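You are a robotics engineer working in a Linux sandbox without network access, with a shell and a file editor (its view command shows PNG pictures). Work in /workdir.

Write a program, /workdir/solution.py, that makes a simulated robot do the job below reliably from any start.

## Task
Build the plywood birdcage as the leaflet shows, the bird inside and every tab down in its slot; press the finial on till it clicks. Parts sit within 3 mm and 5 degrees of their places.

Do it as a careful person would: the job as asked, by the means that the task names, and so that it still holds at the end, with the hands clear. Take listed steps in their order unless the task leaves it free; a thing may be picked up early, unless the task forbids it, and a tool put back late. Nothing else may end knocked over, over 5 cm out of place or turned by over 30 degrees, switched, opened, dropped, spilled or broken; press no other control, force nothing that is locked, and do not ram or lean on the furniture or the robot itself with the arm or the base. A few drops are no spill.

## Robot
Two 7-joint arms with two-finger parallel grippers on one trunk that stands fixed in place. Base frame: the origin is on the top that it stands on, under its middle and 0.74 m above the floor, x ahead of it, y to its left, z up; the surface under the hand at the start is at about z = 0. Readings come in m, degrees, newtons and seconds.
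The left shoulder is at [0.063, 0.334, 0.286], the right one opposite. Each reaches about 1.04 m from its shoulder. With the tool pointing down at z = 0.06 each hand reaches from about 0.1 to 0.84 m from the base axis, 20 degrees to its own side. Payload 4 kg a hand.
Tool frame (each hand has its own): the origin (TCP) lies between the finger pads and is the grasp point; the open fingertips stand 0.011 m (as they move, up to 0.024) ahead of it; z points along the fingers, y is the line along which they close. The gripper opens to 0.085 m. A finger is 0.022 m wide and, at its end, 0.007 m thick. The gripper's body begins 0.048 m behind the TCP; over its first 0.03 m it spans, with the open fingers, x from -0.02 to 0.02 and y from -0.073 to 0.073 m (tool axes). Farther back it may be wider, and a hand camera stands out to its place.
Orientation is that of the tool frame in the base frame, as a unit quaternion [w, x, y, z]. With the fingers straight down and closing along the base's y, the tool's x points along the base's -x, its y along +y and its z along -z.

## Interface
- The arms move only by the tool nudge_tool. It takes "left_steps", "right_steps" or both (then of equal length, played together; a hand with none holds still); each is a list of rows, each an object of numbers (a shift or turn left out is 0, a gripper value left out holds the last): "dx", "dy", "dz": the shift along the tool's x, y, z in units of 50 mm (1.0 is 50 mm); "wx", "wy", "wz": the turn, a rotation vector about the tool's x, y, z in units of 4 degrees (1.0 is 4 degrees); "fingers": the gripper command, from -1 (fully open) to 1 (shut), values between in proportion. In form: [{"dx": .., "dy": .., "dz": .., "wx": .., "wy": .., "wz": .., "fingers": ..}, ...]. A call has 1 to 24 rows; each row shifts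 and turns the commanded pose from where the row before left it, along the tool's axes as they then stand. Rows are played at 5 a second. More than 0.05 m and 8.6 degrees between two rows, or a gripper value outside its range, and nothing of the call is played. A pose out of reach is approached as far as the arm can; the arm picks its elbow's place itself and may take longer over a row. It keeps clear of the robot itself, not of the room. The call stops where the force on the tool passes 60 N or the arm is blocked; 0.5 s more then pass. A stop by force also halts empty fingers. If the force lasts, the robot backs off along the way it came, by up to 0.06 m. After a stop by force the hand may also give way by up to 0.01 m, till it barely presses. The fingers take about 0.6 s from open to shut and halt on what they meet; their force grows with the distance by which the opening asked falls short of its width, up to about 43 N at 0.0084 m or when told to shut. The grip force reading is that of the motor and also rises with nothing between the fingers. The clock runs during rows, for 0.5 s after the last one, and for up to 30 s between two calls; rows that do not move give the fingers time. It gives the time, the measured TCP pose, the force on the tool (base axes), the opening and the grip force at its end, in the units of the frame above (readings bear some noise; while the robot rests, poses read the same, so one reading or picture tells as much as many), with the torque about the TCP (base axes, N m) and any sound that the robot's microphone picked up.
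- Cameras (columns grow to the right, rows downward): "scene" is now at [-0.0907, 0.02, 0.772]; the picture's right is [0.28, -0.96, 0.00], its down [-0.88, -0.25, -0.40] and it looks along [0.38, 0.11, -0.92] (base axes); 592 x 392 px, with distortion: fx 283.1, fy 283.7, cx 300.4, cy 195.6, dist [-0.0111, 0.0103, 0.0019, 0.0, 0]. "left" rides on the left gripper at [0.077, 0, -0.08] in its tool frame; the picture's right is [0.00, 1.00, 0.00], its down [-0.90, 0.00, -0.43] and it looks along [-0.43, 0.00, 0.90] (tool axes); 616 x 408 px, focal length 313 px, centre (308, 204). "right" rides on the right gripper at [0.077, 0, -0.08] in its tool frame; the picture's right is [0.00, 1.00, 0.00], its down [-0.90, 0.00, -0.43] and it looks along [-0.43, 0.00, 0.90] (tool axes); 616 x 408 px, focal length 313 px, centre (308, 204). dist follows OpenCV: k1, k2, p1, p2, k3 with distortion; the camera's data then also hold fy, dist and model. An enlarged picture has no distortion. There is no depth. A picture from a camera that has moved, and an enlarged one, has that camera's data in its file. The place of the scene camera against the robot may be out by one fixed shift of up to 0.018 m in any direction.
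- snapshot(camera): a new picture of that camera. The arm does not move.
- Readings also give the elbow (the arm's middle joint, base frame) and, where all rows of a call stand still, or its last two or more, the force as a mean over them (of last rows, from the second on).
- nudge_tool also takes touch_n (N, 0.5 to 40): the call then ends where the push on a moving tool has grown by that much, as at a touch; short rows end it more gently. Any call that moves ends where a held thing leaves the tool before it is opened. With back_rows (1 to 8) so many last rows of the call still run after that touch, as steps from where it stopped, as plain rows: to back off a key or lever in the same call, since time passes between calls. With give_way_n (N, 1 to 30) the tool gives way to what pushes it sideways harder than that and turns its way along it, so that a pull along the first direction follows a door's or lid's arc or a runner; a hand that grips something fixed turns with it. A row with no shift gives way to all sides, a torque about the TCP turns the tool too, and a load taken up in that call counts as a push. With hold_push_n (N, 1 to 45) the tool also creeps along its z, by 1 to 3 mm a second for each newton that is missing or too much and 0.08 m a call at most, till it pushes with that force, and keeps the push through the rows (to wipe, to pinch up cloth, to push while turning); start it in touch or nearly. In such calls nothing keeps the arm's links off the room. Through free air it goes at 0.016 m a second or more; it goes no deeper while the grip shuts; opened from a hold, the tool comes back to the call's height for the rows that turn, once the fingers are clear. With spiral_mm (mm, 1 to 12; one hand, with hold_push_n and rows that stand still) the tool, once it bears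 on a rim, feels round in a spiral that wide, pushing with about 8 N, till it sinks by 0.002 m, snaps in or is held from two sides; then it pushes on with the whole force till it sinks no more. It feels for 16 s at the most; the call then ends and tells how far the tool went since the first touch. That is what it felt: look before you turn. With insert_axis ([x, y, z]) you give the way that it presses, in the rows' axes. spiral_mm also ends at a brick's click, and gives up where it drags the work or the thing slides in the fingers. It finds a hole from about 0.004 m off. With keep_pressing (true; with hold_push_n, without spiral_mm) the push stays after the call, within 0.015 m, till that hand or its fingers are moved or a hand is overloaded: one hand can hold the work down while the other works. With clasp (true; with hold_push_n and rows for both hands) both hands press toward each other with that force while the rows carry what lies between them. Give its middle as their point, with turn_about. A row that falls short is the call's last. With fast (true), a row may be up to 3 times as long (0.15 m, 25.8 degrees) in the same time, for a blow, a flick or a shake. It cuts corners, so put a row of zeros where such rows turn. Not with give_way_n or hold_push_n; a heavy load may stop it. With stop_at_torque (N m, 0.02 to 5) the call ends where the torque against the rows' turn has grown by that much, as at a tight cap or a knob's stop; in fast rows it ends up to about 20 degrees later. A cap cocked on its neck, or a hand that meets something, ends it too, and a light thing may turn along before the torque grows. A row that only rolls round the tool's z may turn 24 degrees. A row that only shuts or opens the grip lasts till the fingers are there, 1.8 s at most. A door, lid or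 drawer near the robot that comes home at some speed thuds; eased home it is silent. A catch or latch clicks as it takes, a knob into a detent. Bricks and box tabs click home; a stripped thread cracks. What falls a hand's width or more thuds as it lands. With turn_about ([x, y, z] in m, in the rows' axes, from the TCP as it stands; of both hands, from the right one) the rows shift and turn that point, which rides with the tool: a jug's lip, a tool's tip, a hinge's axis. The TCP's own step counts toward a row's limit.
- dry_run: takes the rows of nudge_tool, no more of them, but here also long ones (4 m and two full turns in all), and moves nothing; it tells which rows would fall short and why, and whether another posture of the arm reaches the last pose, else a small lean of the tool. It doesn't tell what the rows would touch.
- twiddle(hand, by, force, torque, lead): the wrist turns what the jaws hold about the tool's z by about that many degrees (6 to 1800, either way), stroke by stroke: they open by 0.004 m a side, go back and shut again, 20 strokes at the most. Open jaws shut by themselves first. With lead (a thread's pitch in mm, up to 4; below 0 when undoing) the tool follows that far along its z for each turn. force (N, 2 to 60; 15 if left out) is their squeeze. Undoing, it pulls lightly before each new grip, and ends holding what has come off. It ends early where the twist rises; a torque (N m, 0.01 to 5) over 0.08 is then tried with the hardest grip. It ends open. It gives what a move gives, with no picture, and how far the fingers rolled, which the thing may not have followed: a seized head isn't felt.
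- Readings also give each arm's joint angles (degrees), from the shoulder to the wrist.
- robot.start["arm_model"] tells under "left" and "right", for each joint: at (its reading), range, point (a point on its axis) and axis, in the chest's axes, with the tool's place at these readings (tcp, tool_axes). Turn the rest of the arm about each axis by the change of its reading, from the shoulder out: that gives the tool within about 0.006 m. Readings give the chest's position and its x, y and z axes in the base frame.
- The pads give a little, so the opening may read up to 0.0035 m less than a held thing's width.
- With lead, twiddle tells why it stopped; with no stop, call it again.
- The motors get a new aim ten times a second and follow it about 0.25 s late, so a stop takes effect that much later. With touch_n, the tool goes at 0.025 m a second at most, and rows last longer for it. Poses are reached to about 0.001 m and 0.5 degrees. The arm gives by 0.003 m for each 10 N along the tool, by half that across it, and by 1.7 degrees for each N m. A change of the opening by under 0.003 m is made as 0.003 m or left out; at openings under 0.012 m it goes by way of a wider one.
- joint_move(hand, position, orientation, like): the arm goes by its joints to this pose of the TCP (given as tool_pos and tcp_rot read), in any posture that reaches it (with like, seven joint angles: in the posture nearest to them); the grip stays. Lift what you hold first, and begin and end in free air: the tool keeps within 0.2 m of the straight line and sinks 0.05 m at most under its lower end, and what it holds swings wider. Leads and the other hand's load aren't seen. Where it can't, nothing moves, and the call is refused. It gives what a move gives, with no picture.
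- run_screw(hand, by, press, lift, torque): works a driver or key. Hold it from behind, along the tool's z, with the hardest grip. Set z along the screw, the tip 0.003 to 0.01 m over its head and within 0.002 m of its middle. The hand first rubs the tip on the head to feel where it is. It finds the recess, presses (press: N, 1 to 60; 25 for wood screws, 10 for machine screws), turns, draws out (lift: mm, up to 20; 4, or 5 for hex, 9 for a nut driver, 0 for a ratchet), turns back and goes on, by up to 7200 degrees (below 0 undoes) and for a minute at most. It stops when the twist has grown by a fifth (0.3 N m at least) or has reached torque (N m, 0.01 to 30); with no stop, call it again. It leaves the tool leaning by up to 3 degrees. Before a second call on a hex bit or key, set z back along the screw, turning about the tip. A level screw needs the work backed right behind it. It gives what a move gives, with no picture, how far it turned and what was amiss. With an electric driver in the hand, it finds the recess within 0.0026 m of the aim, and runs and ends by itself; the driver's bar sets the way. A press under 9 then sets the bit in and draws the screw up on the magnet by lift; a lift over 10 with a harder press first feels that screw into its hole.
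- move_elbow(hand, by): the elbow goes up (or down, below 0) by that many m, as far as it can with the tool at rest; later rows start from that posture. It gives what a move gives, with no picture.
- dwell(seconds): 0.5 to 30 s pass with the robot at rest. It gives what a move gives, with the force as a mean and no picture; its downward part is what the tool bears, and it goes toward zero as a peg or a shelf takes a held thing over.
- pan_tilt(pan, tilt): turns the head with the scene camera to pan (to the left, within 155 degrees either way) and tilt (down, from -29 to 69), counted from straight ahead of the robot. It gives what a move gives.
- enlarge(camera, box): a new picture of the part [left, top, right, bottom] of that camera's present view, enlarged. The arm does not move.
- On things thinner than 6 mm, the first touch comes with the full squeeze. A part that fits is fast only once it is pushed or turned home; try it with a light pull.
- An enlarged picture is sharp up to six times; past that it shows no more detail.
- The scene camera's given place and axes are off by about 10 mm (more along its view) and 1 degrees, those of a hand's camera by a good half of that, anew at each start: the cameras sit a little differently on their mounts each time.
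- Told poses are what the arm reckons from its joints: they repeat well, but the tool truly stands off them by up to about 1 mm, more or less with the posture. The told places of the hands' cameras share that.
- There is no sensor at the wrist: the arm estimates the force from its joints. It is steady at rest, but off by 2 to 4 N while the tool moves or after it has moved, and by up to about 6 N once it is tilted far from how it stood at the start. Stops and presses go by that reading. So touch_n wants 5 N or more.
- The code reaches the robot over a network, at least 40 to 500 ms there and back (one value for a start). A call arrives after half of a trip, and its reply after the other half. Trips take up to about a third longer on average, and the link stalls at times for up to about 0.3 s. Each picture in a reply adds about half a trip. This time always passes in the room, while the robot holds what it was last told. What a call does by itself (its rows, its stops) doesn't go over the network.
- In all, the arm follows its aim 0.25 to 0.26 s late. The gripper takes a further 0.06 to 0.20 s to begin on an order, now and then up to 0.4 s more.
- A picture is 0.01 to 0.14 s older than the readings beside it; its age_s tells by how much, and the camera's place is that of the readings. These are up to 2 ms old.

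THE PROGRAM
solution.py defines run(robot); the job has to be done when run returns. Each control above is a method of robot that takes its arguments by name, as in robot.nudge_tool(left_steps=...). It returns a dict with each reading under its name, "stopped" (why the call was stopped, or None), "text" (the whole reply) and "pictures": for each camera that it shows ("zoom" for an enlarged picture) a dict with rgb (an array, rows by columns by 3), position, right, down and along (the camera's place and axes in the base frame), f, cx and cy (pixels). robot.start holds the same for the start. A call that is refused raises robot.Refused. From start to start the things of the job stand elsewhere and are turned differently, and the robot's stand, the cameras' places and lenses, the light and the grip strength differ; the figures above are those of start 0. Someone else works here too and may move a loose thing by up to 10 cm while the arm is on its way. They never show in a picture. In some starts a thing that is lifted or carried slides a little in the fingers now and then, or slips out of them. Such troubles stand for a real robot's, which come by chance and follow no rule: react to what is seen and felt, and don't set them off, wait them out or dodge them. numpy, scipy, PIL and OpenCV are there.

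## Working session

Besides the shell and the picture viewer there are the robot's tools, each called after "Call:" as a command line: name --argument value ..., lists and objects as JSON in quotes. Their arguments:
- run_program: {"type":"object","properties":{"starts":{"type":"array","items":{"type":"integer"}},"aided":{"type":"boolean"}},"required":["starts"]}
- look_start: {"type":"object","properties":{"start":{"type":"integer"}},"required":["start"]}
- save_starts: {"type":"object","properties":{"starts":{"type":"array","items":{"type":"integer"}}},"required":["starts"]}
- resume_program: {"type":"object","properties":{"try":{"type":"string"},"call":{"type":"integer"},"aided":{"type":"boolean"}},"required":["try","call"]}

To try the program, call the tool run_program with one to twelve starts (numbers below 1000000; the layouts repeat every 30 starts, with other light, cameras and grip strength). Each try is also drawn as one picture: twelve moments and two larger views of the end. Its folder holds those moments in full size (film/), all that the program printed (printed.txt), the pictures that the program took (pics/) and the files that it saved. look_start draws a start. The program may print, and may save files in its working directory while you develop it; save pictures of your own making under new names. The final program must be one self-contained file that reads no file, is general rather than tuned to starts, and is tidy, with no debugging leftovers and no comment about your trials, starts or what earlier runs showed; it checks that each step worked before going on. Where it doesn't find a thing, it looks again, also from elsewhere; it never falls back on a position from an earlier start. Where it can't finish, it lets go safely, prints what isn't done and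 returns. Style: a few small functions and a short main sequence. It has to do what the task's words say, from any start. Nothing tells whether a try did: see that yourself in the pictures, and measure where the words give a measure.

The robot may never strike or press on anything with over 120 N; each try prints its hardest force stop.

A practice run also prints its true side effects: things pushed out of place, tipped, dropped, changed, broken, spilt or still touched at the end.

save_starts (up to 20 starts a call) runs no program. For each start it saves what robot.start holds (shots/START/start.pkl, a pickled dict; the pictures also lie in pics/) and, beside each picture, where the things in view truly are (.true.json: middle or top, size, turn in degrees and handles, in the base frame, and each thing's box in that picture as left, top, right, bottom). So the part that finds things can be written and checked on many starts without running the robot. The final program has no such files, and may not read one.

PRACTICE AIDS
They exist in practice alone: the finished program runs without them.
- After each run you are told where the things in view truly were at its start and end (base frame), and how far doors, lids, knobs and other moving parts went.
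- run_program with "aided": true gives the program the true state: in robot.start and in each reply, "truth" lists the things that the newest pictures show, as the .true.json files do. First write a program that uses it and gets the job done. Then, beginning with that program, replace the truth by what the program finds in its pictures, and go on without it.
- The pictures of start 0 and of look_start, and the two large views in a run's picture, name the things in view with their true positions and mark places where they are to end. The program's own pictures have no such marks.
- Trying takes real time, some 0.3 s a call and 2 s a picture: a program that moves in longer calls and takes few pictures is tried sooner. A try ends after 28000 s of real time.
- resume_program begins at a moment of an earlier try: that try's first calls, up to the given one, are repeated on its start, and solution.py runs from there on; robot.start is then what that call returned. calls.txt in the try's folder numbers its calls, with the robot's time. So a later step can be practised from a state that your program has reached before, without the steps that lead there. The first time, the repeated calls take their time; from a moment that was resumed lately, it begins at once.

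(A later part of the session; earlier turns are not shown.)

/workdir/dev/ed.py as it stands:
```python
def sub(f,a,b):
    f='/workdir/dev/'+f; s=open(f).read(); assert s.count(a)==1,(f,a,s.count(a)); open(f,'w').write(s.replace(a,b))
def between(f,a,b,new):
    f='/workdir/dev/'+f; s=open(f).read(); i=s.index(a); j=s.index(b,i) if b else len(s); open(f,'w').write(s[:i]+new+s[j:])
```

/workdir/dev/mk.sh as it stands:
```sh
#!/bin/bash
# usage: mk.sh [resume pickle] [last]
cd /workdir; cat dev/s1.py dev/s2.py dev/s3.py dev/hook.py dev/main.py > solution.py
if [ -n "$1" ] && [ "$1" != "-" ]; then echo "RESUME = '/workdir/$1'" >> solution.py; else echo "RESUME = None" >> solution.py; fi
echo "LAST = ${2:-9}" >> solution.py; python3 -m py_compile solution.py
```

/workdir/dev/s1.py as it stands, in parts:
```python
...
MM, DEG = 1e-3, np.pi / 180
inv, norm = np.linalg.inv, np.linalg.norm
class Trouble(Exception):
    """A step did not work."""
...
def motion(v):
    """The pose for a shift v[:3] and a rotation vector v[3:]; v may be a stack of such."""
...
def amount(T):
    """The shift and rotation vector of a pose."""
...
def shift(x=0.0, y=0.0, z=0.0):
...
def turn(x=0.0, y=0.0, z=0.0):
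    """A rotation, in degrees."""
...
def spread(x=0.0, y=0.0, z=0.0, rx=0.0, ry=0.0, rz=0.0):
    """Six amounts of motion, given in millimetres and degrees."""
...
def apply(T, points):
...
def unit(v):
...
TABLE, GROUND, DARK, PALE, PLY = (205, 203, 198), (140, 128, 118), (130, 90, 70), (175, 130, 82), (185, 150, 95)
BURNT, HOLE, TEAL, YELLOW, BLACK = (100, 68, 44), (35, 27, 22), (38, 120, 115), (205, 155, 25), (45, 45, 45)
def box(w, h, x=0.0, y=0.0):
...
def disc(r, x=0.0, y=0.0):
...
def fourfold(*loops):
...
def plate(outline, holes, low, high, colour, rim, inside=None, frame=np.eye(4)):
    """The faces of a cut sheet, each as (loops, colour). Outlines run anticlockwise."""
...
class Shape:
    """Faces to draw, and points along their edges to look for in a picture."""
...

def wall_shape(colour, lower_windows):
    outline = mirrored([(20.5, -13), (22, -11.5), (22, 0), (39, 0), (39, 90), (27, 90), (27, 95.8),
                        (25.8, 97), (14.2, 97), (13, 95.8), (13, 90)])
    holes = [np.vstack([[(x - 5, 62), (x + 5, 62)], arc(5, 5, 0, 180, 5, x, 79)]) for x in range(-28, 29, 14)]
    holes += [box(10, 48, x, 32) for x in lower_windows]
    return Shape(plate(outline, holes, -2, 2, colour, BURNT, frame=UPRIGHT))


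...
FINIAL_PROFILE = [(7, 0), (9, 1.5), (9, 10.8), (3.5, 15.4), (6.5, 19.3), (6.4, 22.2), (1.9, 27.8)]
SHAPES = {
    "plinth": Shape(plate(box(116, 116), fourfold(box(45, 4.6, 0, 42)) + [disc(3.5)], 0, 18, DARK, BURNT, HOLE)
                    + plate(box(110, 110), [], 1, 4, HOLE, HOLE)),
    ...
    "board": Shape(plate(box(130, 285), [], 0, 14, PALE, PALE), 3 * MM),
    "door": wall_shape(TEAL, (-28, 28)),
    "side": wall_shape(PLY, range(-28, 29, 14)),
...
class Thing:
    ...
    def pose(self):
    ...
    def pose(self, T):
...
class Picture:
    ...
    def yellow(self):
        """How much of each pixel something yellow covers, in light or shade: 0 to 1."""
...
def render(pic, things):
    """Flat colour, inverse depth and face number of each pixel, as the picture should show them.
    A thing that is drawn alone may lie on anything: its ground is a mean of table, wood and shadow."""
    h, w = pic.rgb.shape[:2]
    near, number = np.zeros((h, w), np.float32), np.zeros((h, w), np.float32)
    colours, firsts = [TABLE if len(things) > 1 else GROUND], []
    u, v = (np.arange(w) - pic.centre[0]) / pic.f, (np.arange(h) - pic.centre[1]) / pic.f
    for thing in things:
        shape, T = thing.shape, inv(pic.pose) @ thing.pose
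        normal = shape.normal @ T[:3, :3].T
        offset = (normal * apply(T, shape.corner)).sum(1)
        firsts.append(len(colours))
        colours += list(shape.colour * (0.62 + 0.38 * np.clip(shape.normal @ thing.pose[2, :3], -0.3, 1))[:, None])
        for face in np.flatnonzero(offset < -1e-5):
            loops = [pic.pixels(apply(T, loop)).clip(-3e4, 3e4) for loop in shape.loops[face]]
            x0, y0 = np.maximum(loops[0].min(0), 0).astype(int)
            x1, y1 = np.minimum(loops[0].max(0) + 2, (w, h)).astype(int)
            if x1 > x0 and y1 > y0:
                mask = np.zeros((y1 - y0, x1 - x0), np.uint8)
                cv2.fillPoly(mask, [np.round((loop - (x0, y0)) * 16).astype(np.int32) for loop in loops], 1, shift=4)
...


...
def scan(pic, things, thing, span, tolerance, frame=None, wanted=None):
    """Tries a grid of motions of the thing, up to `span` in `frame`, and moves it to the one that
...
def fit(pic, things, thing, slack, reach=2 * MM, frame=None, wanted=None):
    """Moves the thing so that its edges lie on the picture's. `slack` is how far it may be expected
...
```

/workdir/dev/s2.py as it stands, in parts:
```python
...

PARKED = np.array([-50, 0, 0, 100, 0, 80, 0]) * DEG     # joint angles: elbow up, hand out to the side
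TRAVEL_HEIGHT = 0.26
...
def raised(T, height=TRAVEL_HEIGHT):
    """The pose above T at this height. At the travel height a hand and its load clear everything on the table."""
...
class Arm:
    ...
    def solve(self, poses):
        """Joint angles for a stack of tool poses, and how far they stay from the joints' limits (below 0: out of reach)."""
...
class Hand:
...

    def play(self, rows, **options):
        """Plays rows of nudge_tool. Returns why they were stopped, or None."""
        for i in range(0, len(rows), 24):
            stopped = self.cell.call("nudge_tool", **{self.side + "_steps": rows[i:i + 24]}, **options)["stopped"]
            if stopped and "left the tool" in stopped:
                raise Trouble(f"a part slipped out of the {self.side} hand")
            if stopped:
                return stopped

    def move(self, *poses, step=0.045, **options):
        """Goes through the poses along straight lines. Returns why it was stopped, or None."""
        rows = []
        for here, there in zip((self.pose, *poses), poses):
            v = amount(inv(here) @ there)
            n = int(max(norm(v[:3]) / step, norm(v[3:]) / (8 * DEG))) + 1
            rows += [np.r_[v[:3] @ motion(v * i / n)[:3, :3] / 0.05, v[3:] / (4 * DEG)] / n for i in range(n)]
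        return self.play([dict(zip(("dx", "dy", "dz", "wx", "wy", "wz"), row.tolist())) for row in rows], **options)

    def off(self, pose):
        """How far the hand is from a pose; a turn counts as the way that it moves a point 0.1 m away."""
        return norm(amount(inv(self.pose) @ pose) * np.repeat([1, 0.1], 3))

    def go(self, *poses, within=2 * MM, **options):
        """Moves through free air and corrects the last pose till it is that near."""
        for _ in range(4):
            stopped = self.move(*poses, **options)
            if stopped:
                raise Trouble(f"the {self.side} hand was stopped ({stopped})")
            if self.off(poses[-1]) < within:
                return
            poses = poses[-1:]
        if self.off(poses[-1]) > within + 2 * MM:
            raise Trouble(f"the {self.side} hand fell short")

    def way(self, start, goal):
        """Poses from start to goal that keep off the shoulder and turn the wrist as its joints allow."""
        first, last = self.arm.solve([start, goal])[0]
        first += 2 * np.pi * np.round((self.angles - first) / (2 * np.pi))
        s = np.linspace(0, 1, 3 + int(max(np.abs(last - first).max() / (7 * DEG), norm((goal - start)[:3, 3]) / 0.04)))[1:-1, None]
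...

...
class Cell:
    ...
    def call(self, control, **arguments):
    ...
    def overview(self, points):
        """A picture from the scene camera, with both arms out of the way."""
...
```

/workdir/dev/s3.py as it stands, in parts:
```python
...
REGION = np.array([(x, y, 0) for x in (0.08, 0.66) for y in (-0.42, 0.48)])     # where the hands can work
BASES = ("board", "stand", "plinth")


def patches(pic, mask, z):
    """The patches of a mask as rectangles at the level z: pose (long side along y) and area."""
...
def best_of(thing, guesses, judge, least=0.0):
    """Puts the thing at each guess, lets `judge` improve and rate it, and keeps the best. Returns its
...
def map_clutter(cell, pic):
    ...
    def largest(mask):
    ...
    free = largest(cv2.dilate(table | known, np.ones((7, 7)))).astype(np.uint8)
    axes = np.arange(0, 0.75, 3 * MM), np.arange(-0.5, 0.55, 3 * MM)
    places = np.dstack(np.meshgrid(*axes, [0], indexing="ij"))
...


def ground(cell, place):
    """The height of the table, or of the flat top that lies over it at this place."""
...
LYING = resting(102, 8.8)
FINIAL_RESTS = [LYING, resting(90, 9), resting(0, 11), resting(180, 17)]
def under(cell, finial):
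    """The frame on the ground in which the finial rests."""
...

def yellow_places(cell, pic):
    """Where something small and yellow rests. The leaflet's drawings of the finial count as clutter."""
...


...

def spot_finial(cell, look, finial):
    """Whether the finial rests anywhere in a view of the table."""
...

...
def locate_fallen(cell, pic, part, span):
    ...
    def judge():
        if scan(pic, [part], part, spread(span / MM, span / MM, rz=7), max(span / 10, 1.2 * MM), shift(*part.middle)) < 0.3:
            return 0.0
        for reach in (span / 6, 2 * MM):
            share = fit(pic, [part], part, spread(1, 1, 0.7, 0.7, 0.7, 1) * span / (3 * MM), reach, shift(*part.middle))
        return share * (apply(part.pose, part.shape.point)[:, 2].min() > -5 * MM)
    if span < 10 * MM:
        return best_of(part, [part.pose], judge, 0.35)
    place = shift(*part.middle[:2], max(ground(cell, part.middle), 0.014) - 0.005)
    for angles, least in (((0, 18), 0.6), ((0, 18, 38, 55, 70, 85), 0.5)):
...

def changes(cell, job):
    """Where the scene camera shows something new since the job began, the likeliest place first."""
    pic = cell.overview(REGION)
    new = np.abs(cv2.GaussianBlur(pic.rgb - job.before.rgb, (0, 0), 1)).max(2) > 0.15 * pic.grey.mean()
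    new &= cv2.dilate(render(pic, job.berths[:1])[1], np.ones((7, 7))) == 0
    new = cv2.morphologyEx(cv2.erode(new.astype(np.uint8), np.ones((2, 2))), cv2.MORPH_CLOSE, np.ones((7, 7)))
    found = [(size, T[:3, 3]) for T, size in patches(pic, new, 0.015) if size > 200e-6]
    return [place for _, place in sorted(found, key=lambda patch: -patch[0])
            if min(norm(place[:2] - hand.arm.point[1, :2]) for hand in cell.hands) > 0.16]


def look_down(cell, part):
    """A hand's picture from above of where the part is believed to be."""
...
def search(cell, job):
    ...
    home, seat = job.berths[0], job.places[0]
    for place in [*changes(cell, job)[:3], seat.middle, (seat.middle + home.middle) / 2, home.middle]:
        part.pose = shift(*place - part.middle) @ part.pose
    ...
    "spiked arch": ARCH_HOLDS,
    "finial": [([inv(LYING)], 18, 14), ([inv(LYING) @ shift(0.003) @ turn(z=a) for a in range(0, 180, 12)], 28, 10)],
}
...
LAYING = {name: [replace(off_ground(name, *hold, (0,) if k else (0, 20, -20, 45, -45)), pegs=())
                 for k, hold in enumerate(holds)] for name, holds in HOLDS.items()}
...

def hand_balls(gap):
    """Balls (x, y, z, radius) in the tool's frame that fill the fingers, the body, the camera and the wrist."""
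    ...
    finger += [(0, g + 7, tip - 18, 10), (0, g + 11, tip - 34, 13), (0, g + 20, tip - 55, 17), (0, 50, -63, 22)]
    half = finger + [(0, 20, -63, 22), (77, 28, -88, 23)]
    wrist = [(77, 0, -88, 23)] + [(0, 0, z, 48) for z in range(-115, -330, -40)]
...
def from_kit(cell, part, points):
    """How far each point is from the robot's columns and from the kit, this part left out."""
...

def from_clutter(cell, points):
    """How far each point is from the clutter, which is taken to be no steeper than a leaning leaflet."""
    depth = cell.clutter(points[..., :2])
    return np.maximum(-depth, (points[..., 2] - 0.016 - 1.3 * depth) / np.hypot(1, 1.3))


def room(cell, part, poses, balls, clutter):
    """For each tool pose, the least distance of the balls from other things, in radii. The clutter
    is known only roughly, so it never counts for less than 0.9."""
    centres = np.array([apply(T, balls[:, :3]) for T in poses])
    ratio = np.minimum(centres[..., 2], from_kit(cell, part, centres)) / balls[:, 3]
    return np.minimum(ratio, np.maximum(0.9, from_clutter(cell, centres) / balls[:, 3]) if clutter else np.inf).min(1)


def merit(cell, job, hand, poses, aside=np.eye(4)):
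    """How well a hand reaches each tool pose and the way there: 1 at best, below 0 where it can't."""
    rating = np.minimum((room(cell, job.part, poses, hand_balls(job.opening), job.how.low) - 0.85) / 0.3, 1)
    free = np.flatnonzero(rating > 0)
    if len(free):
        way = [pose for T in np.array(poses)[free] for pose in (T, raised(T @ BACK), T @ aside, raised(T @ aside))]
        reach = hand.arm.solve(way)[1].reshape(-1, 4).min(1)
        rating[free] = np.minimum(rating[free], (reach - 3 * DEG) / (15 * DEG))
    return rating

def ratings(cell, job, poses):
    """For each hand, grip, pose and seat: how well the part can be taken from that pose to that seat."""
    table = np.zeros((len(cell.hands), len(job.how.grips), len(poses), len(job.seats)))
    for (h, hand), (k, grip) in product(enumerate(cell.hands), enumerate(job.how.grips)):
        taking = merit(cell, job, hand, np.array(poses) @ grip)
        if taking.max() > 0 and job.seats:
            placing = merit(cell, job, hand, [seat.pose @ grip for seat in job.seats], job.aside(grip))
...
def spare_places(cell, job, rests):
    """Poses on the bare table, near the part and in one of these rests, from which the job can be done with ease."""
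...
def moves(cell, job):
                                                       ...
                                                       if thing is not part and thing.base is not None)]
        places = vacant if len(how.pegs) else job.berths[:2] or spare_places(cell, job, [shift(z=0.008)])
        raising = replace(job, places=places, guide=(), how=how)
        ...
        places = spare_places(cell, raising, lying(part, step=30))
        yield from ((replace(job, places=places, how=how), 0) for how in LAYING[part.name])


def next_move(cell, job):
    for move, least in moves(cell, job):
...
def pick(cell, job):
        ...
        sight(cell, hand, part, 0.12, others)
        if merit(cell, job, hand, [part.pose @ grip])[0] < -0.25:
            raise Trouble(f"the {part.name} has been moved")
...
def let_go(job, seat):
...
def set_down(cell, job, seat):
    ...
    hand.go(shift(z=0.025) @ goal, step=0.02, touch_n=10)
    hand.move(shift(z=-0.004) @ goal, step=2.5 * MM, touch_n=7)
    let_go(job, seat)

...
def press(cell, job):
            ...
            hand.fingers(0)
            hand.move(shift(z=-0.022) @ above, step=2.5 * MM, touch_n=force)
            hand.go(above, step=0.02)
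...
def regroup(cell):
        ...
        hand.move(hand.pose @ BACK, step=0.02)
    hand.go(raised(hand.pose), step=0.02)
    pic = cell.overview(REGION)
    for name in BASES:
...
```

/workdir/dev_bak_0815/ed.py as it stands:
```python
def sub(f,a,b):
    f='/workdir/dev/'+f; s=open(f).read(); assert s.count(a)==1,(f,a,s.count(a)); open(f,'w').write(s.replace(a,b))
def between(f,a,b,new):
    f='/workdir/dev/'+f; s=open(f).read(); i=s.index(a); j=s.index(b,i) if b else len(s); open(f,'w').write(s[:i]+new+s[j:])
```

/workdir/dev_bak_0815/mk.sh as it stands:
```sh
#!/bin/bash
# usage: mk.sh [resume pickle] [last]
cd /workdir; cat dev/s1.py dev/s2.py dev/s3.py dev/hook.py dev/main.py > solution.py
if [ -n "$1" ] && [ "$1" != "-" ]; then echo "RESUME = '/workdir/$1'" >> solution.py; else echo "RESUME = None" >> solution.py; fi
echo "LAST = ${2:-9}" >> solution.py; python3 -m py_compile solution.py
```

```bash
cd /workdir; cp -r dev dev_bak_1030; cat > /tmp/e1.py <<'EOF'
exec(open('/workdir/dev/ed.py').read())
sub('s2.py', 'PARKED = np.array([-50, 0, 0, 100, 0, 80, 0]) * DEG', 'PARKED = np.array([-50, 12, 0, 88, 0, 80, 0]) * DEG')
between('s2.py', '    def play(self, rows', '    def off(self, pose)', '''    def play(self, rows, **options):
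        """Plays rows of nudge_tool. Returns why they were stopped, or None."""
        stopped = self.cell.call("nudge_tool", **{self.side + "_steps": rows}, **options)["stopped"]
        if stopped and "left the tool" in stopped:
            raise Trouble(f"a part slipped out of the {self.side} hand")
        return stopped

    def move(self, *poses, step=0.044, **options):
        """Goes through the poses along straight lines, as far as the arm follows. Returns why it was stopped, or None."""
        path = []
        for here, there in zip((self.pose, *poses), poses):
            v = amount(inv(here) @ there)
            n = int(max(norm(v[:3]) / step, norm(v[3:]) / (7.5 * DEG))) + 1
            path += [here @ motion(v * (i + 1) / n) for i in range(n)]
        for piece in np.array_split(path, len(path) // 24 + 1):
            rows = [amount(inv(a) @ b) / spread(50, 50, 50, 4, 4, 4) for a, b in zip((self.pose, *piece), piece)]
            stopped = self.play([dict(zip(("dx", "dy", "dz", "wx", "wy", "wz"), row.tolist())) for row in rows], **options)
            if stopped or (np.abs(amount(inv(self.pose) @ piece[-1])) > spread(3, 3, 3, 0.6, 0.6, 0.6)).any():
                return stopped

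''')
between('s2.py', '    def go(self', '    def way(self', '''    def go(self, *poses, within=2 * MM, **options):
        """Moves through free air till the hand is that near to the last pose. On a long way the arm
        lets its elbow sink; it is raised again, and what is left of the way is tried afresh."""
        for _ in range(6):
            stopped = self.move(*poses, **options)
            if stopped:
                raise Trouble(f"the {self.side} hand was stopped ({stopped})")
            if len(poses) > 2 and abs(np.sin(self.angles[1]) * self.angles[2]) > 15 * DEG:
                self.cell.call("move_elbow", hand=self.side, by=0.3)
            if self.off(poses[-1]) < within:
                return
            poses = poses[np.argmin([self.off(T) for T in poses]) + 2:] or poses[-1:]
        if self.off(poses[-1]) > within + 2 * MM:
            raise Trouble(f"the {self.side} hand fell short")

''')
sub('s3.py', '''    hand.go(raised(hand.pose), step=0.02)
    pic = cell.overview''', '''    pic = cell.overview''')
sub('s3.py', '''        reach = hand.arm.solve(way)[1].reshape(-1, 4).min(1)
        rating[free] = np.minimum(rating[free], (reach - 3 * DEG) / (15 * DEG))
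''', '''        angles, margin = hand.arm.solve(way)
        wraps = np.ptp(angles.reshape(-1, 4, 7), axis=1).max(1) > 2.5
        rating[free] = np.minimum(rating[free], (margin.reshape(-1, 4).min(1) - 3 * DEG) / (15 * DEG) - 20 * wraps)
''')
between('s3.py', 'def from_clutter', 'def merit', '''def from_clutter(cell, points):
    """How far each point is from the clutter. That lies within its outline as the scene camera saw it,
    and is taken to be no steeper in front than a leaning leaflet."""
    eye, z = cell.lens.pose[:3, 3], points[..., 2:].clip(0, 0.5)
    away, nearer = points[..., :2] - eye[:2], 1 - z / eye[2]
    foot = points[..., :2] - unit(away) * np.maximum(z - 0.016, 0) / 2.4
    return -np.minimum(0.9 * cell.clutter(foot), nearer[..., 0] * cell.clutter(eye[:2] + away / nearer))


def room(cell, part, poses, balls, clutter):
    """For each tool pose, the least distance of the balls from other things, in radii. The clutter
    is known only roughly, so it never counts for less than 0.85."""
    centres = np.array([apply(T, balls[:, :3]) for T in poses])
    ratio = (np.minimum(centres[..., 2], from_kit(cell, part, centres)) / balls[:, 3]).min(1)
    if clutter:
        rough = (from_clutter(cell, centres) / balls[:, 3]).min(1)
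        ratio = np.minimum(ratio, np.maximum(rough, 0.85 + 0.15 / (2 - np.minimum(rough, 1))))
    return ratio


''')
sub('s3.py', 'axes = np.arange(0, 0.75, 3 * MM), np.arange(-0.5, 0.55, 3 * MM)', 'axes = np.arange(0, 1.3, 3 * MM), np.arange(-0.9, 0.9, 3 * MM)')
sub('s3.py', '''    half = finger + [(0, 20, -63, 22), (77, 28, -88, 23)]''', '''    half = finger + [(0, 20, -63, 22), (77, 28, -88, 23), (77, 28, -133, 23)]''')
sub('s3.py', '''    hand.move(shift(z=-0.004) @ goal, step=2.5 * MM, touch_n=7)
    let_go(job, seat)''', '''    for force in (7, 12):
        if (hand.pose - goal)[2, 3] > 2 * MM:
            hand.move(shift(z=-0.004) @ goal, step=2.5 * MM, touch_n=force)
    let_go(job, seat)''')
sub('s3.py', '''"finial": [([inv(LYING)], 18, 14),''', '''"finial": [([inv(LYING) @ shift(0.002)], 18, 14),''')
sub('s3.py', 'spare_places(cell, job, [shift(z=0.008)])', 'spare_places(cell, job, [shift(z=0.004)])')
sub('s3.py', 'hand.move(shift(z=-0.022) @ above, step=2.5 * MM, touch_n=force)', 'hand.move(shift(z=-(19 + 0.35 * force) * MM) @ above, step=2.5 * MM, touch_n=force)')
EOF
python3 /tmp/e1.py; cat dev/t5.py; cat dev/off.py
```

```text
# planner on the true layouts
import sys,pickle,time,json,glob; sys.path.insert(0,'dev')
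for f in('s1','s2','s3','ov'): exec(open(f'dev/{f}.py').read())
class R: pass
def setup(s):
    r=R(); r.start=pickle.load(open(f'shots/{s}/start.pkl','rb')); cell=Cell(r)
    L=json.load(open(f'shots/{s}/pics/000_scene.true.json'))['things']
    T={t['name'].split()[-1]:t for t in L}
    T['leaflet']=[t for t in L if t['name']=='birdcage leaflet'][0]
    jobs=unpack(cell)
    for n in BASES: t=T[n]; y=t['yaw']; cell.named(n).pose=shift(*t['centre'][:2])@turn(z=(y+45)%90-135 if n=='plinth' else y)
    ax=np.arange(0,.75,.003),np.arange(-.5,.55,.003); x,y=np.meshgrid(*ax,indexing='ij'); L=shift(*T['leaflet']['centre'][:2])@turn(z=T['leaflet']['yaw']+90)
    l=apply(inv(L),np.dstack([x,y,0*x])); d=np.minimum(l[...,0]+.096,.18-abs(l[...,1])); cell.clutter=RegularGridInterpolator(ax,d,bounds_error=False,fill_value=-1)
    return cell,jobs,T
def tag(cell,job):
    try: m=next_move(cell,job)
    except Trouble: return 'X'
    return (m.hand.side[0] if m.how is RAISING[job.part.name] else 'D' if m is job else '+')
if __name__=='__main__':
  for s in range(int(sys.argv[1]),int(sys.argv[2])):
    cell,jobs,T=setup(s); o=[]; t0=time.time()
    for job in jobs[:8]:
        if plan(cell,job):
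            h,g=job.hand,job.grip; cell.working=h
            o.append('%s%d(%.1f,%.1f)'%(h.side[0],job.tried[0][2],merit(cell,job,h,[job.part.pose@g])[0],merit(cell,job,h,[job.goal()@g],job.aside(g))[0]))
        else: o.append('NONE'); job.seat=job.seats[0]
        job.part.put(job.base,job.goal())
    job=jobs[8]; p=np.array(T['finial']['centre']); f=''
    for yaw in range(0,360,45):
        job.part.pose=shift(*p[:2],ground(cell,p))@turn(z=yaw)@LYING; job.tried.clear(); f+=tag(cell,job)
    print(s,*o,f,round(time.time()-t0,1),flush=True)
import sys,pickle,time,json,glob
for f in('s1','s2','s3','ov'): exec(open(f'/workdir/dev/{f}.py').read())
def A(T): return (amount(T)/spread(1,1,1,1,1,1)).round(2).tolist()
sys.path.insert(0,'/workdir/dev'); from mont import mont
def load(R,n,k=1):
    R=glob.glob(f'/workdir/runs/{R:03d}_*')[0] if isinstance(R,int) else f'/workdir/runs/{R}'
    d=pickle.load(open(f'{R}/st{n:03d}_{k}.pkl','rb'))
    pic=Picture.__new__(Picture); pic.__dict__.update({k:v for k,v in d['pic'].items() if k!='yellow'}); pic.rgb=cv2.imread(f'{R}/raw{n:03d}.png')[...,::-1].astype(np.float32).copy()
    T=[Thing(nm,None,l,gripper_shape(round(d['gaps'][i],3)) if i<2 else None) for i,(nm,b,l) in enumerate(d['things'])]
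    for t,(nm,b,l) in zip(T,d['things']): t.base=None if b is None else T[b]
    return pic,T,T[d['thing']]
```

```bash
cd /workdir; cat dev/t27.py; python3 dev/t27.py
```

```text
exec(open('/workdir/dev/fall.py').read())
# top-down rectified views of the stand and the board, to read off their slots
ims=[]
for s,k,name in ((10,1,'stand'),(3,1,'stand'),(3,0,'board'),(11,6,'board'),(22,0,'board'),(11,0,'board')):
    f=glob.glob(f'/workdir/runs/03[45]_start{s}/fall{k}.pkl')[0]; d=loadfall(f); b=[t for t in d['T'] if t.name==name][0]
    for pic in d['pics'][:1]:
        x,y=np.meshgrid(np.arange(-70,70,.4),np.arange(150,-150,-.4)); P=np.dstack([x,y,0*x+b.shape.high[2]*1000])*MM
        im=cv2.remap(bgr(pic),pic.pixels(apply(inv(pic.pose)@b.pose,P)).astype(np.float32),None,cv2.INTER_LINEAR); ims.append(im)
grid(ims,6,.75,'/tmp/m.png')
```

View /tmp/m.png

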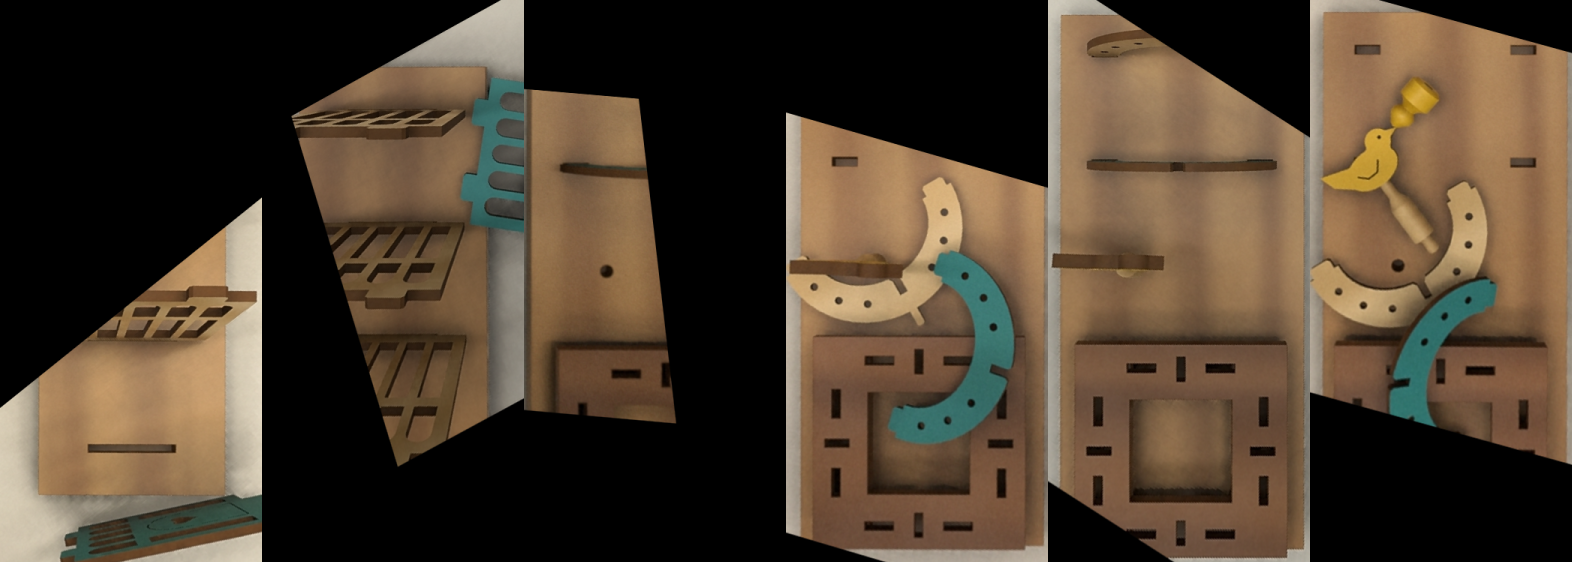

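```bash
cd /workdir; cat > /tmp/e2.py <<'EOF'
exec(open('/workdir/dev/ed.py').read())
between('s1.py', '    "plinth": Shape(', '    "door": wall_shape', '''    "plinth": base_shape(116, 116, 18, fourfold(box(45, 4.6, 0, 42)) + [disc(3.5)], DARK, BURNT, HOLE),
    "stand": base_shape(100, 230, 18, [box(46.5, 4.8, 0, y) for y in (-90, -30, 30, 90)], PALE, PALE, BURNT),
    "board": base_shape(130, 285, 14, [box(13.6, 5, x, y) for x in (-41.5, 41.5) for y in (62.5, 122.5)]
                        + [disc(3.5, -25, 7.5)], PALE, PALE, BURNT),
''')
sub('s1.py', 'def wall_shape(', '''def base_shape(w, d, h, holes, colour, rim, inside):
    return Shape(plate(box(w, d), holes, 0, h, colour, rim, inside) + plate(box(w - 6, d - 6), [], 1, 4, inside, inside))


def wall_shape(''')
sub('s1.py', 'colours, firsts = [TABLE if len(things) > 1 else GROUND], []', 'colours, firsts = [TABLE if any(thing.name in BASES for thing in things) else GROUND], []')
sub('s1.py', 'A thing that is drawn alone may lie on anything: its ground is a mean of table, wood and shadow.', 'Where no base is drawn, a part may lie on anything: its ground is a mean of table, wood and shadow.')
sub('s1.py', 'SHAPES = {', 'BASES = ("board", "stand", "plinth")\nSHAPES = {')
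sub('s3.py', 'BASES = ("board", "stand", "plinth")\n', '')
between('s3.py', 'def yellow_places', 'def spot_finial', '''def in_region(cell, place):
    return cell.clutter(place[:2]) < 0.011 and (place.clip(REGION[0], REGION[-1]) == place)[:2].all()


def yellow_places(cell, pic):
    """Where something small and yellow rests. The leaflet's drawings of the finial count as clutter."""
    found = [np.r_[T[:2, 3], z] for z in (0, 0.016, 0.114) for T, size in patches(pic, pic.yellow > 0.5, z + 0.01)
             if 120e-6 < size < 1200e-6]
    return [place for place in found if abs(ground(cell, place) - place[2]) < 4 * MM and in_region(cell, place)]


def locate_finial(cell, pic, finial, span):
    """Finds the loose finial within `span` of where it was believed. Returns how well its outline covers the yellow."""
    def judge():
        scan(pic, things, finial, spread(6, 6, rz=23 * (abs(finial.pose[2, 2]) < 0.5)), 0.8 * MM, under(cell, finial))
        fit(pic, things, finial, spread(3, 3, 0.1, 0, 0.3, 10), 1.5 * MM, under(cell, finial))
        _, _, number, firsts = render(pic, things)
        drawn = number >= firsts[-1]
        seen = np.isin(labels, labels[drawn & (labels > 0)])
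        return (drawn & seen).sum() / max(1, (drawn | seen).sum())
    things, here = [cell.working.tool, finial], under(cell, finial)
    labels = cv2.connectedComponents((pic.yellow > 0.5).astype(np.uint8))[1]
    guesses = [here @ rest for rest in FINIAL_RESTS if abs(rest[2, 2] - finial.pose[2, 2]) < 0.5]
    if span > 10 * MM:
        rests = [turn(z=yaw) @ LYING for yaw in range(0, 360, 45)] + FINIAL_RESTS[2:]
        guesses = [shift(*place[:2], ground(cell, place)) @ rest
                   for place in yellow_places(cell, pic) if norm(place[:2] - here[:2, 3]) < span for rest in rests]
    return best_of(finial, guesses, judge, 0.55)


''')
sub('s3.py', 'if scan(pic, [part], part, spread(span', 'if scan(pic, things, part, spread(span')
sub('s3.py', 'share = fit(pic, [part], part, spread(1, 1, 0.7', 'share = fit(pic, things, part, spread(1, 1, 0.7')
sub('s3.py', '''    if span < 10 * MM:
        return best_of(part, [part.pose], judge, 0.35)
''', '''    things = [cell.working.tool, part]
    if span < 10 * MM:
        return best_of(part, [part.pose], judge, 0.35)
''')
between('s3.py', 'def changes', 'def look_down', '''def changes(cell, job):
    """Where the scene camera shows something new since the job began, the likeliest place first."""
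    pic = cell.overview(REGION)
    new = np.abs(cv2.GaussianBlur(pic.rgb - job.before.rgb, (0, 0), 1)).max(2) > 0.15 * pic.grey.mean()
    new &= cv2.dilate(render(pic, job.berths[:1])[1], np.ones((7, 7))) == 0
    new = cv2.morphologyEx(cv2.erode(new.astype(np.uint8), np.ones((2, 2))), cv2.MORPH_CLOSE, np.ones((7, 7)))
    found = [(min(size, 2000e-6) / (0.1 + norm((T[:3, 3] - job.part.middle)[:2])), T[:3, 3])
             for T, size in patches(pic, new, 0.015) if size > 200e-6]
    return [place for _, place in sorted(found, key=lambda patch: -patch[0]) if in_region(cell, place)]


''')
sub('s3.py', '[*changes(cell, job)[:3], seat.middle, (seat.middle + home.middle) / 2, home.middle]', '[*changes(cell, job)[:3], part.middle, seat.middle, (seat.middle + home.middle) / 2, home.middle]')
EOF
python3 /tmp/e2.py
sed -i 's/ax=np.arange(0,.75,.003),np.arange(-.5,.55,.003); x,y=np.meshgrid(\*ax,indexing=.ij.); L=/ax=np.arange(0,1.3,.003),np.arange(-.9,.9,.003); x,y=np.meshgrid(*ax,indexing="ij"); L=/' dev/t5.py
python3 - <<'EOF'
s=open('/workdir/dev/t5.py').read()
a=s.index("    l=apply(inv(L)"); b=s.index("    return cell,jobs,T")
s=s[:a]+'''    eye=cell.lens.pose[:3,3]; P=apply(L,np.array([(-.096,-.21,0),(-.096,.21,0),(.034,.21,.265),(.034,-.21,.265)])); P=eye[:2]+(P[:,:2]-eye[:2])*eye[2]/(eye[2]-P[:,2:])
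    m=np.zeros(x.shape,np.uint8); cv2.fillPoly(m,[np.round((P-(0,-.9))/.003).astype(np.int32)[:,::-1].copy()],1)
    cell.clutter=RegularGridInterpolator(ax,(distance_transform_edt(m)-distance_transform_edt(1-m))*.003,bounds_error=False,fill_value=-1)
'''+s[b:]
open('/workdir/dev/t5.py','w').write(s)
EOF
(python3 dev/t5.py 0 15 > /tmp/a.txt &  python3 dev/t5.py 15 30 > /tmp/b.txt; wait); cat /tmp/a.txt /tmp/b.txt
```

```text
0 r4(0.8,1.0) r3(1.0,1.0) r2(0.8,1.0) l8(0.9,1.0) l8(1.0,0.9) l0(0.6,0.5) l0(1.0,0.9) l0(1.0,0.8) +++r+llr 27.4
1 l0(1.0,0.6) r0(0.8,0.8) r0(0.7,0.8) r2(0.9,1.0) r2(1.0,1.0) l0(1.0,0.8) l4(0.9,1.0) r0(0.3,1.0) r+rr+l+r 31.4
2 r4(0.7,1.0) r2(0.9,0.9) r2(1.0,1.0) r2(0.8,1.0) l9(0.9,1.0) l0(0.5,0.5) l3(1.0,1.0) l0(1.0,0.8) ++rrlrrr 32.5
3 l3(1.0,0.8) l21(0.0,1.0) r2(0.7,0.7) r0(1.0,0.8) r0(1.0,0.6) l2(0.7,0.6) l1(1.0,0.9) l0(0.9,0.9) ++l++lr+ 32.3
4 l3(0.9,1.0) l7(1.0,1.0) l6(1.0,1.0) l8(1.0,1.0) l7(1.0,1.0) l0(0.9,0.7) l0(1.0,1.0) l2(0.9,1.0) +++++lrr 33.6
5 l3(1.0,0.9) r1(1.0,0.7) r0(1.0,0.8) r3(1.0,1.0) r2(0.9,0.9) l1(0.7,0.6) l3(1.0,1.0) l0(0.9,0.9) ++r+++ll 30.5
6 r4(0.8,1.0) l21(0.2,1.0) r2(0.8,1.0) r2(0.9,1.0) r3(1.0,1.0) l0(0.9,0.5) l0(0.7,0.9) r0(0.6,1.0) +ll+++rr 30.9
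7 r4(0.8,0.8) r0(0.7,1.0) r2(1.0,1.0) r2(0.8,0.9) l8(1.0,1.0) l0(0.7,0.5) l0(1.0,0.9) l2(0.8,0.9) +++r++ll 35.6
8 l3(1.0,0.7) l21(0.6,1.0) r0(1.0,0.8) r0(1.0,1.0) r0(0.8,0.9) l2(0.5,0.6) l3(1.0,1.0) l1(0.9,0.9) +++++rr+ 46.5
9 l3(1.0,0.9) r2(0.8,0.8) r0(0.9,0.6) r0(0.9,0.7) r0(0.9,0.7) l1(0.8,0.6) l1(1.0,0.9) l0(1.0,0.9) +++rl+rr 36.7
10 l3(1.0,0.8) r0(1.0,0.6) r2(0.7,0.8) r0(0.9,0.7) r0(0.7,0.7) l1(0.9,0.5) l1(1.0,0.8) l0(0.9,0.8) ++lr+lr+ 38.7
11 l2(1.0,0.8) l9(1.0,1.0) l7(1.0,1.0) r0(1.0,0.9) r0(0.7,0.8) l0(0.8,0.6) l0(1.0,1.0) l2(1.0,1.0) +l++llrr 45.2
12 r4(0.7,0.8) r2(0.9,0.9) r0(0.5,0.6) r2(0.9,0.9) r2(0.9,1.0) l0(1.0,0.5) l0(0.7,0.8) r0(0.6,0.9) rrr+l+rr 34.1
13 r0(0.6,1.0) l28(0.1,1.0) r10(0.6,0.6) r6(0.7,0.9) l19(1.0,1.0) l0(0.3,0.3) l2(1.0,1.0) l0(0.8,0.7) rlrrl+rr 22.9
14 l2(0.8,0.7) r0(1.0,0.8) r0(1.0,0.6) r0(1.0,0.9) r3(1.0,1.0) l0(0.8,0.6) l0(1.0,1.0) l2(1.0,1.0) rrr+l+rr 33.5
15 l0(0.9,0.7) r0(1.0,1.0) r0(0.8,0.9) r2(1.0,1.0) l6(1.0,1.0) l0(0.7,0.7) l0(1.0,1.0) l3(1.0,1.0) +++rrl++ 36.7
16 l3(0.8,1.0) l7(1.0,1.0) r2(1.0,1.0) l2(0.9,1.0) l2(1.0,1.0) l2(0.7,0.8) l1(1.0,1.0) l2(1.0,1.0) +l++++rr 34.7
17 l0(1.0,0.6) l7(1.0,1.0) l6(1.0,1.0) l6(1.0,1.0) l2(1.0,1.0) l0(0.7,0.7) l0(0.6,1.0) r0(0.6,1.0) rrr+l+rr 41.1
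18 l3(1.0,1.0) r0(1.0,0.6) r0(1.0,0.7) r0(0.8,0.8) r2(1.0,1.0) l0(0.8,0.7) l0(1.0,0.9) l2(0.9,0.9) rlr+++rr 37.1
19 r4(0.7,1.0) r2(0.9,1.0) r2(1.0,1.0) r6(1.0,1.0) l7(1.0,1.0) l0(0.6,0.5) l3(0.9,1.0) l0(1.0,0.8) rlr+l+rr 30.7
20 l1(1.0,0.9) r2(0.9,0.9) r0(0.7,0.9) r0(0.8,0.9) r0(0.9,1.0) l0(0.9,1.0) l0(0.9,1.0) l2(0.6,1.0) ++lrlrrr 27.3
21 l3(0.7,1.0) r1(0.1,0.6) r0(1.0,0.5) r0(1.0,0.8) r0(1.0,0.7) l0(0.6,0.7) l0(1.0,1.0) l2(0.8,1.0) rrr+++rr 37.0
22 l3(0.8,0.8) l7(1.0,1.0) l6(1.0,1.0) r2(0.9,1.0) l3(0.9,1.0) l1(0.9,0.5) l1(1.0,0.8) l0(0.7,0.8) ++lrllr+ 36.3
23 r4(0.6,1.0) r2(0.9,1.0) r2(1.0,1.0) r2(0.8,1.0) l9(0.9,1.0) l1(0.5,0.3) l3(1.0,1.0) l0(0.8,0.7) rllrl+rr 32.9
24 l0(1.0,0.6) r4(0.9,1.0) r0(1.0,0.7) r0(1.0,0.8) r0(0.9,0.9) l1(1.0,0.8) l0(0.8,0.8) l2(0.6,1.0) ++++++r+ 43.5
25 l2(1.0,0.7) r0(1.0,0.6) r0(1.0,0.5) r0(1.0,0.7) r0(1.0,0.6) l0(0.7,0.5) l0(1.0,0.9) l0(0.9,0.8) ++lrllr+ 34.7
26 r4(0.6,1.0) r0(1.0,0.7) l9(1.0,1.0) l7(1.0,1.0) l6(1.0,1.0) l0(0.5,0.4) l2(1.0,1.0) l0(1.0,0.8) ++lr+ll+ 32.8
27 l3(0.8,1.0) r0(1.0,0.5) r0(1.0,0.5) r0(0.9,0.7) r2(0.8,1.0) l0(0.9,0.7) l0(1.0,1.0) l2(0.7,1.0) l+r+l+++ 35.8
28 r4(0.8,0.9) l7(1.0,1.0) r3(1.0,1.0) r6(1.0,1.0) l7(1.0,1.0) l0(0.8,0.5) l0(1.0,0.8) l2(0.9,0.8) ++lrllr+ 32.8
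29 l0(1.0,0.5) r0(1.0,0.7) r0(1.0,0.6) r0(1.0,0.9) r0(0.9,0.8) l0(0.7,0.7) l0(0.6,1.0) r0(0.4,1.0) ++r++l+r 31.9
```

```bash
cd /workdir; cat > /tmp/e3.py <<'EOF'
exec(open('/workdir/dev/ed.py').read())
sub('s3.py', 'free = np.flatnonzero(rating > 0)', 'free = np.flatnonzero(rating > TIGHT)')
sub('s3.py', 'table = np.zeros((len(cell.hands), len(job.how.grips), len(poses), len(job.seats)))', 'table = np.full((len(cell.hands), len(job.how.grips), len(poses), len(job.seats)), TIGHT)')
sub('s3.py', 'if taking.max() > 0 and job.seats:', 'if taking.max() > TIGHT and job.seats:')
sub('s3.py', '''for how in LAYING[part.name])

''', '''for how in LAYING[part.name])
    yield job, TIGHT

''')
sub('s3.py', '''def hand_balls(gap):''', '''TIGHT = -0.2        # the rating of a grip that only just fits


def hand_balls(gap):''')
sub('s3.py', '[part.pose @ grip])[0] < -0.25:', '[part.pose @ grip])[0] < TIGHT:')
sub('s3.py', '1 at best, below 0 where it can\'t."""', '1 at best, 0 with little to spare."""')
EOF
python3 /tmp/e3.py; dev/mk.sh - 9
```

```text
(no output)
```

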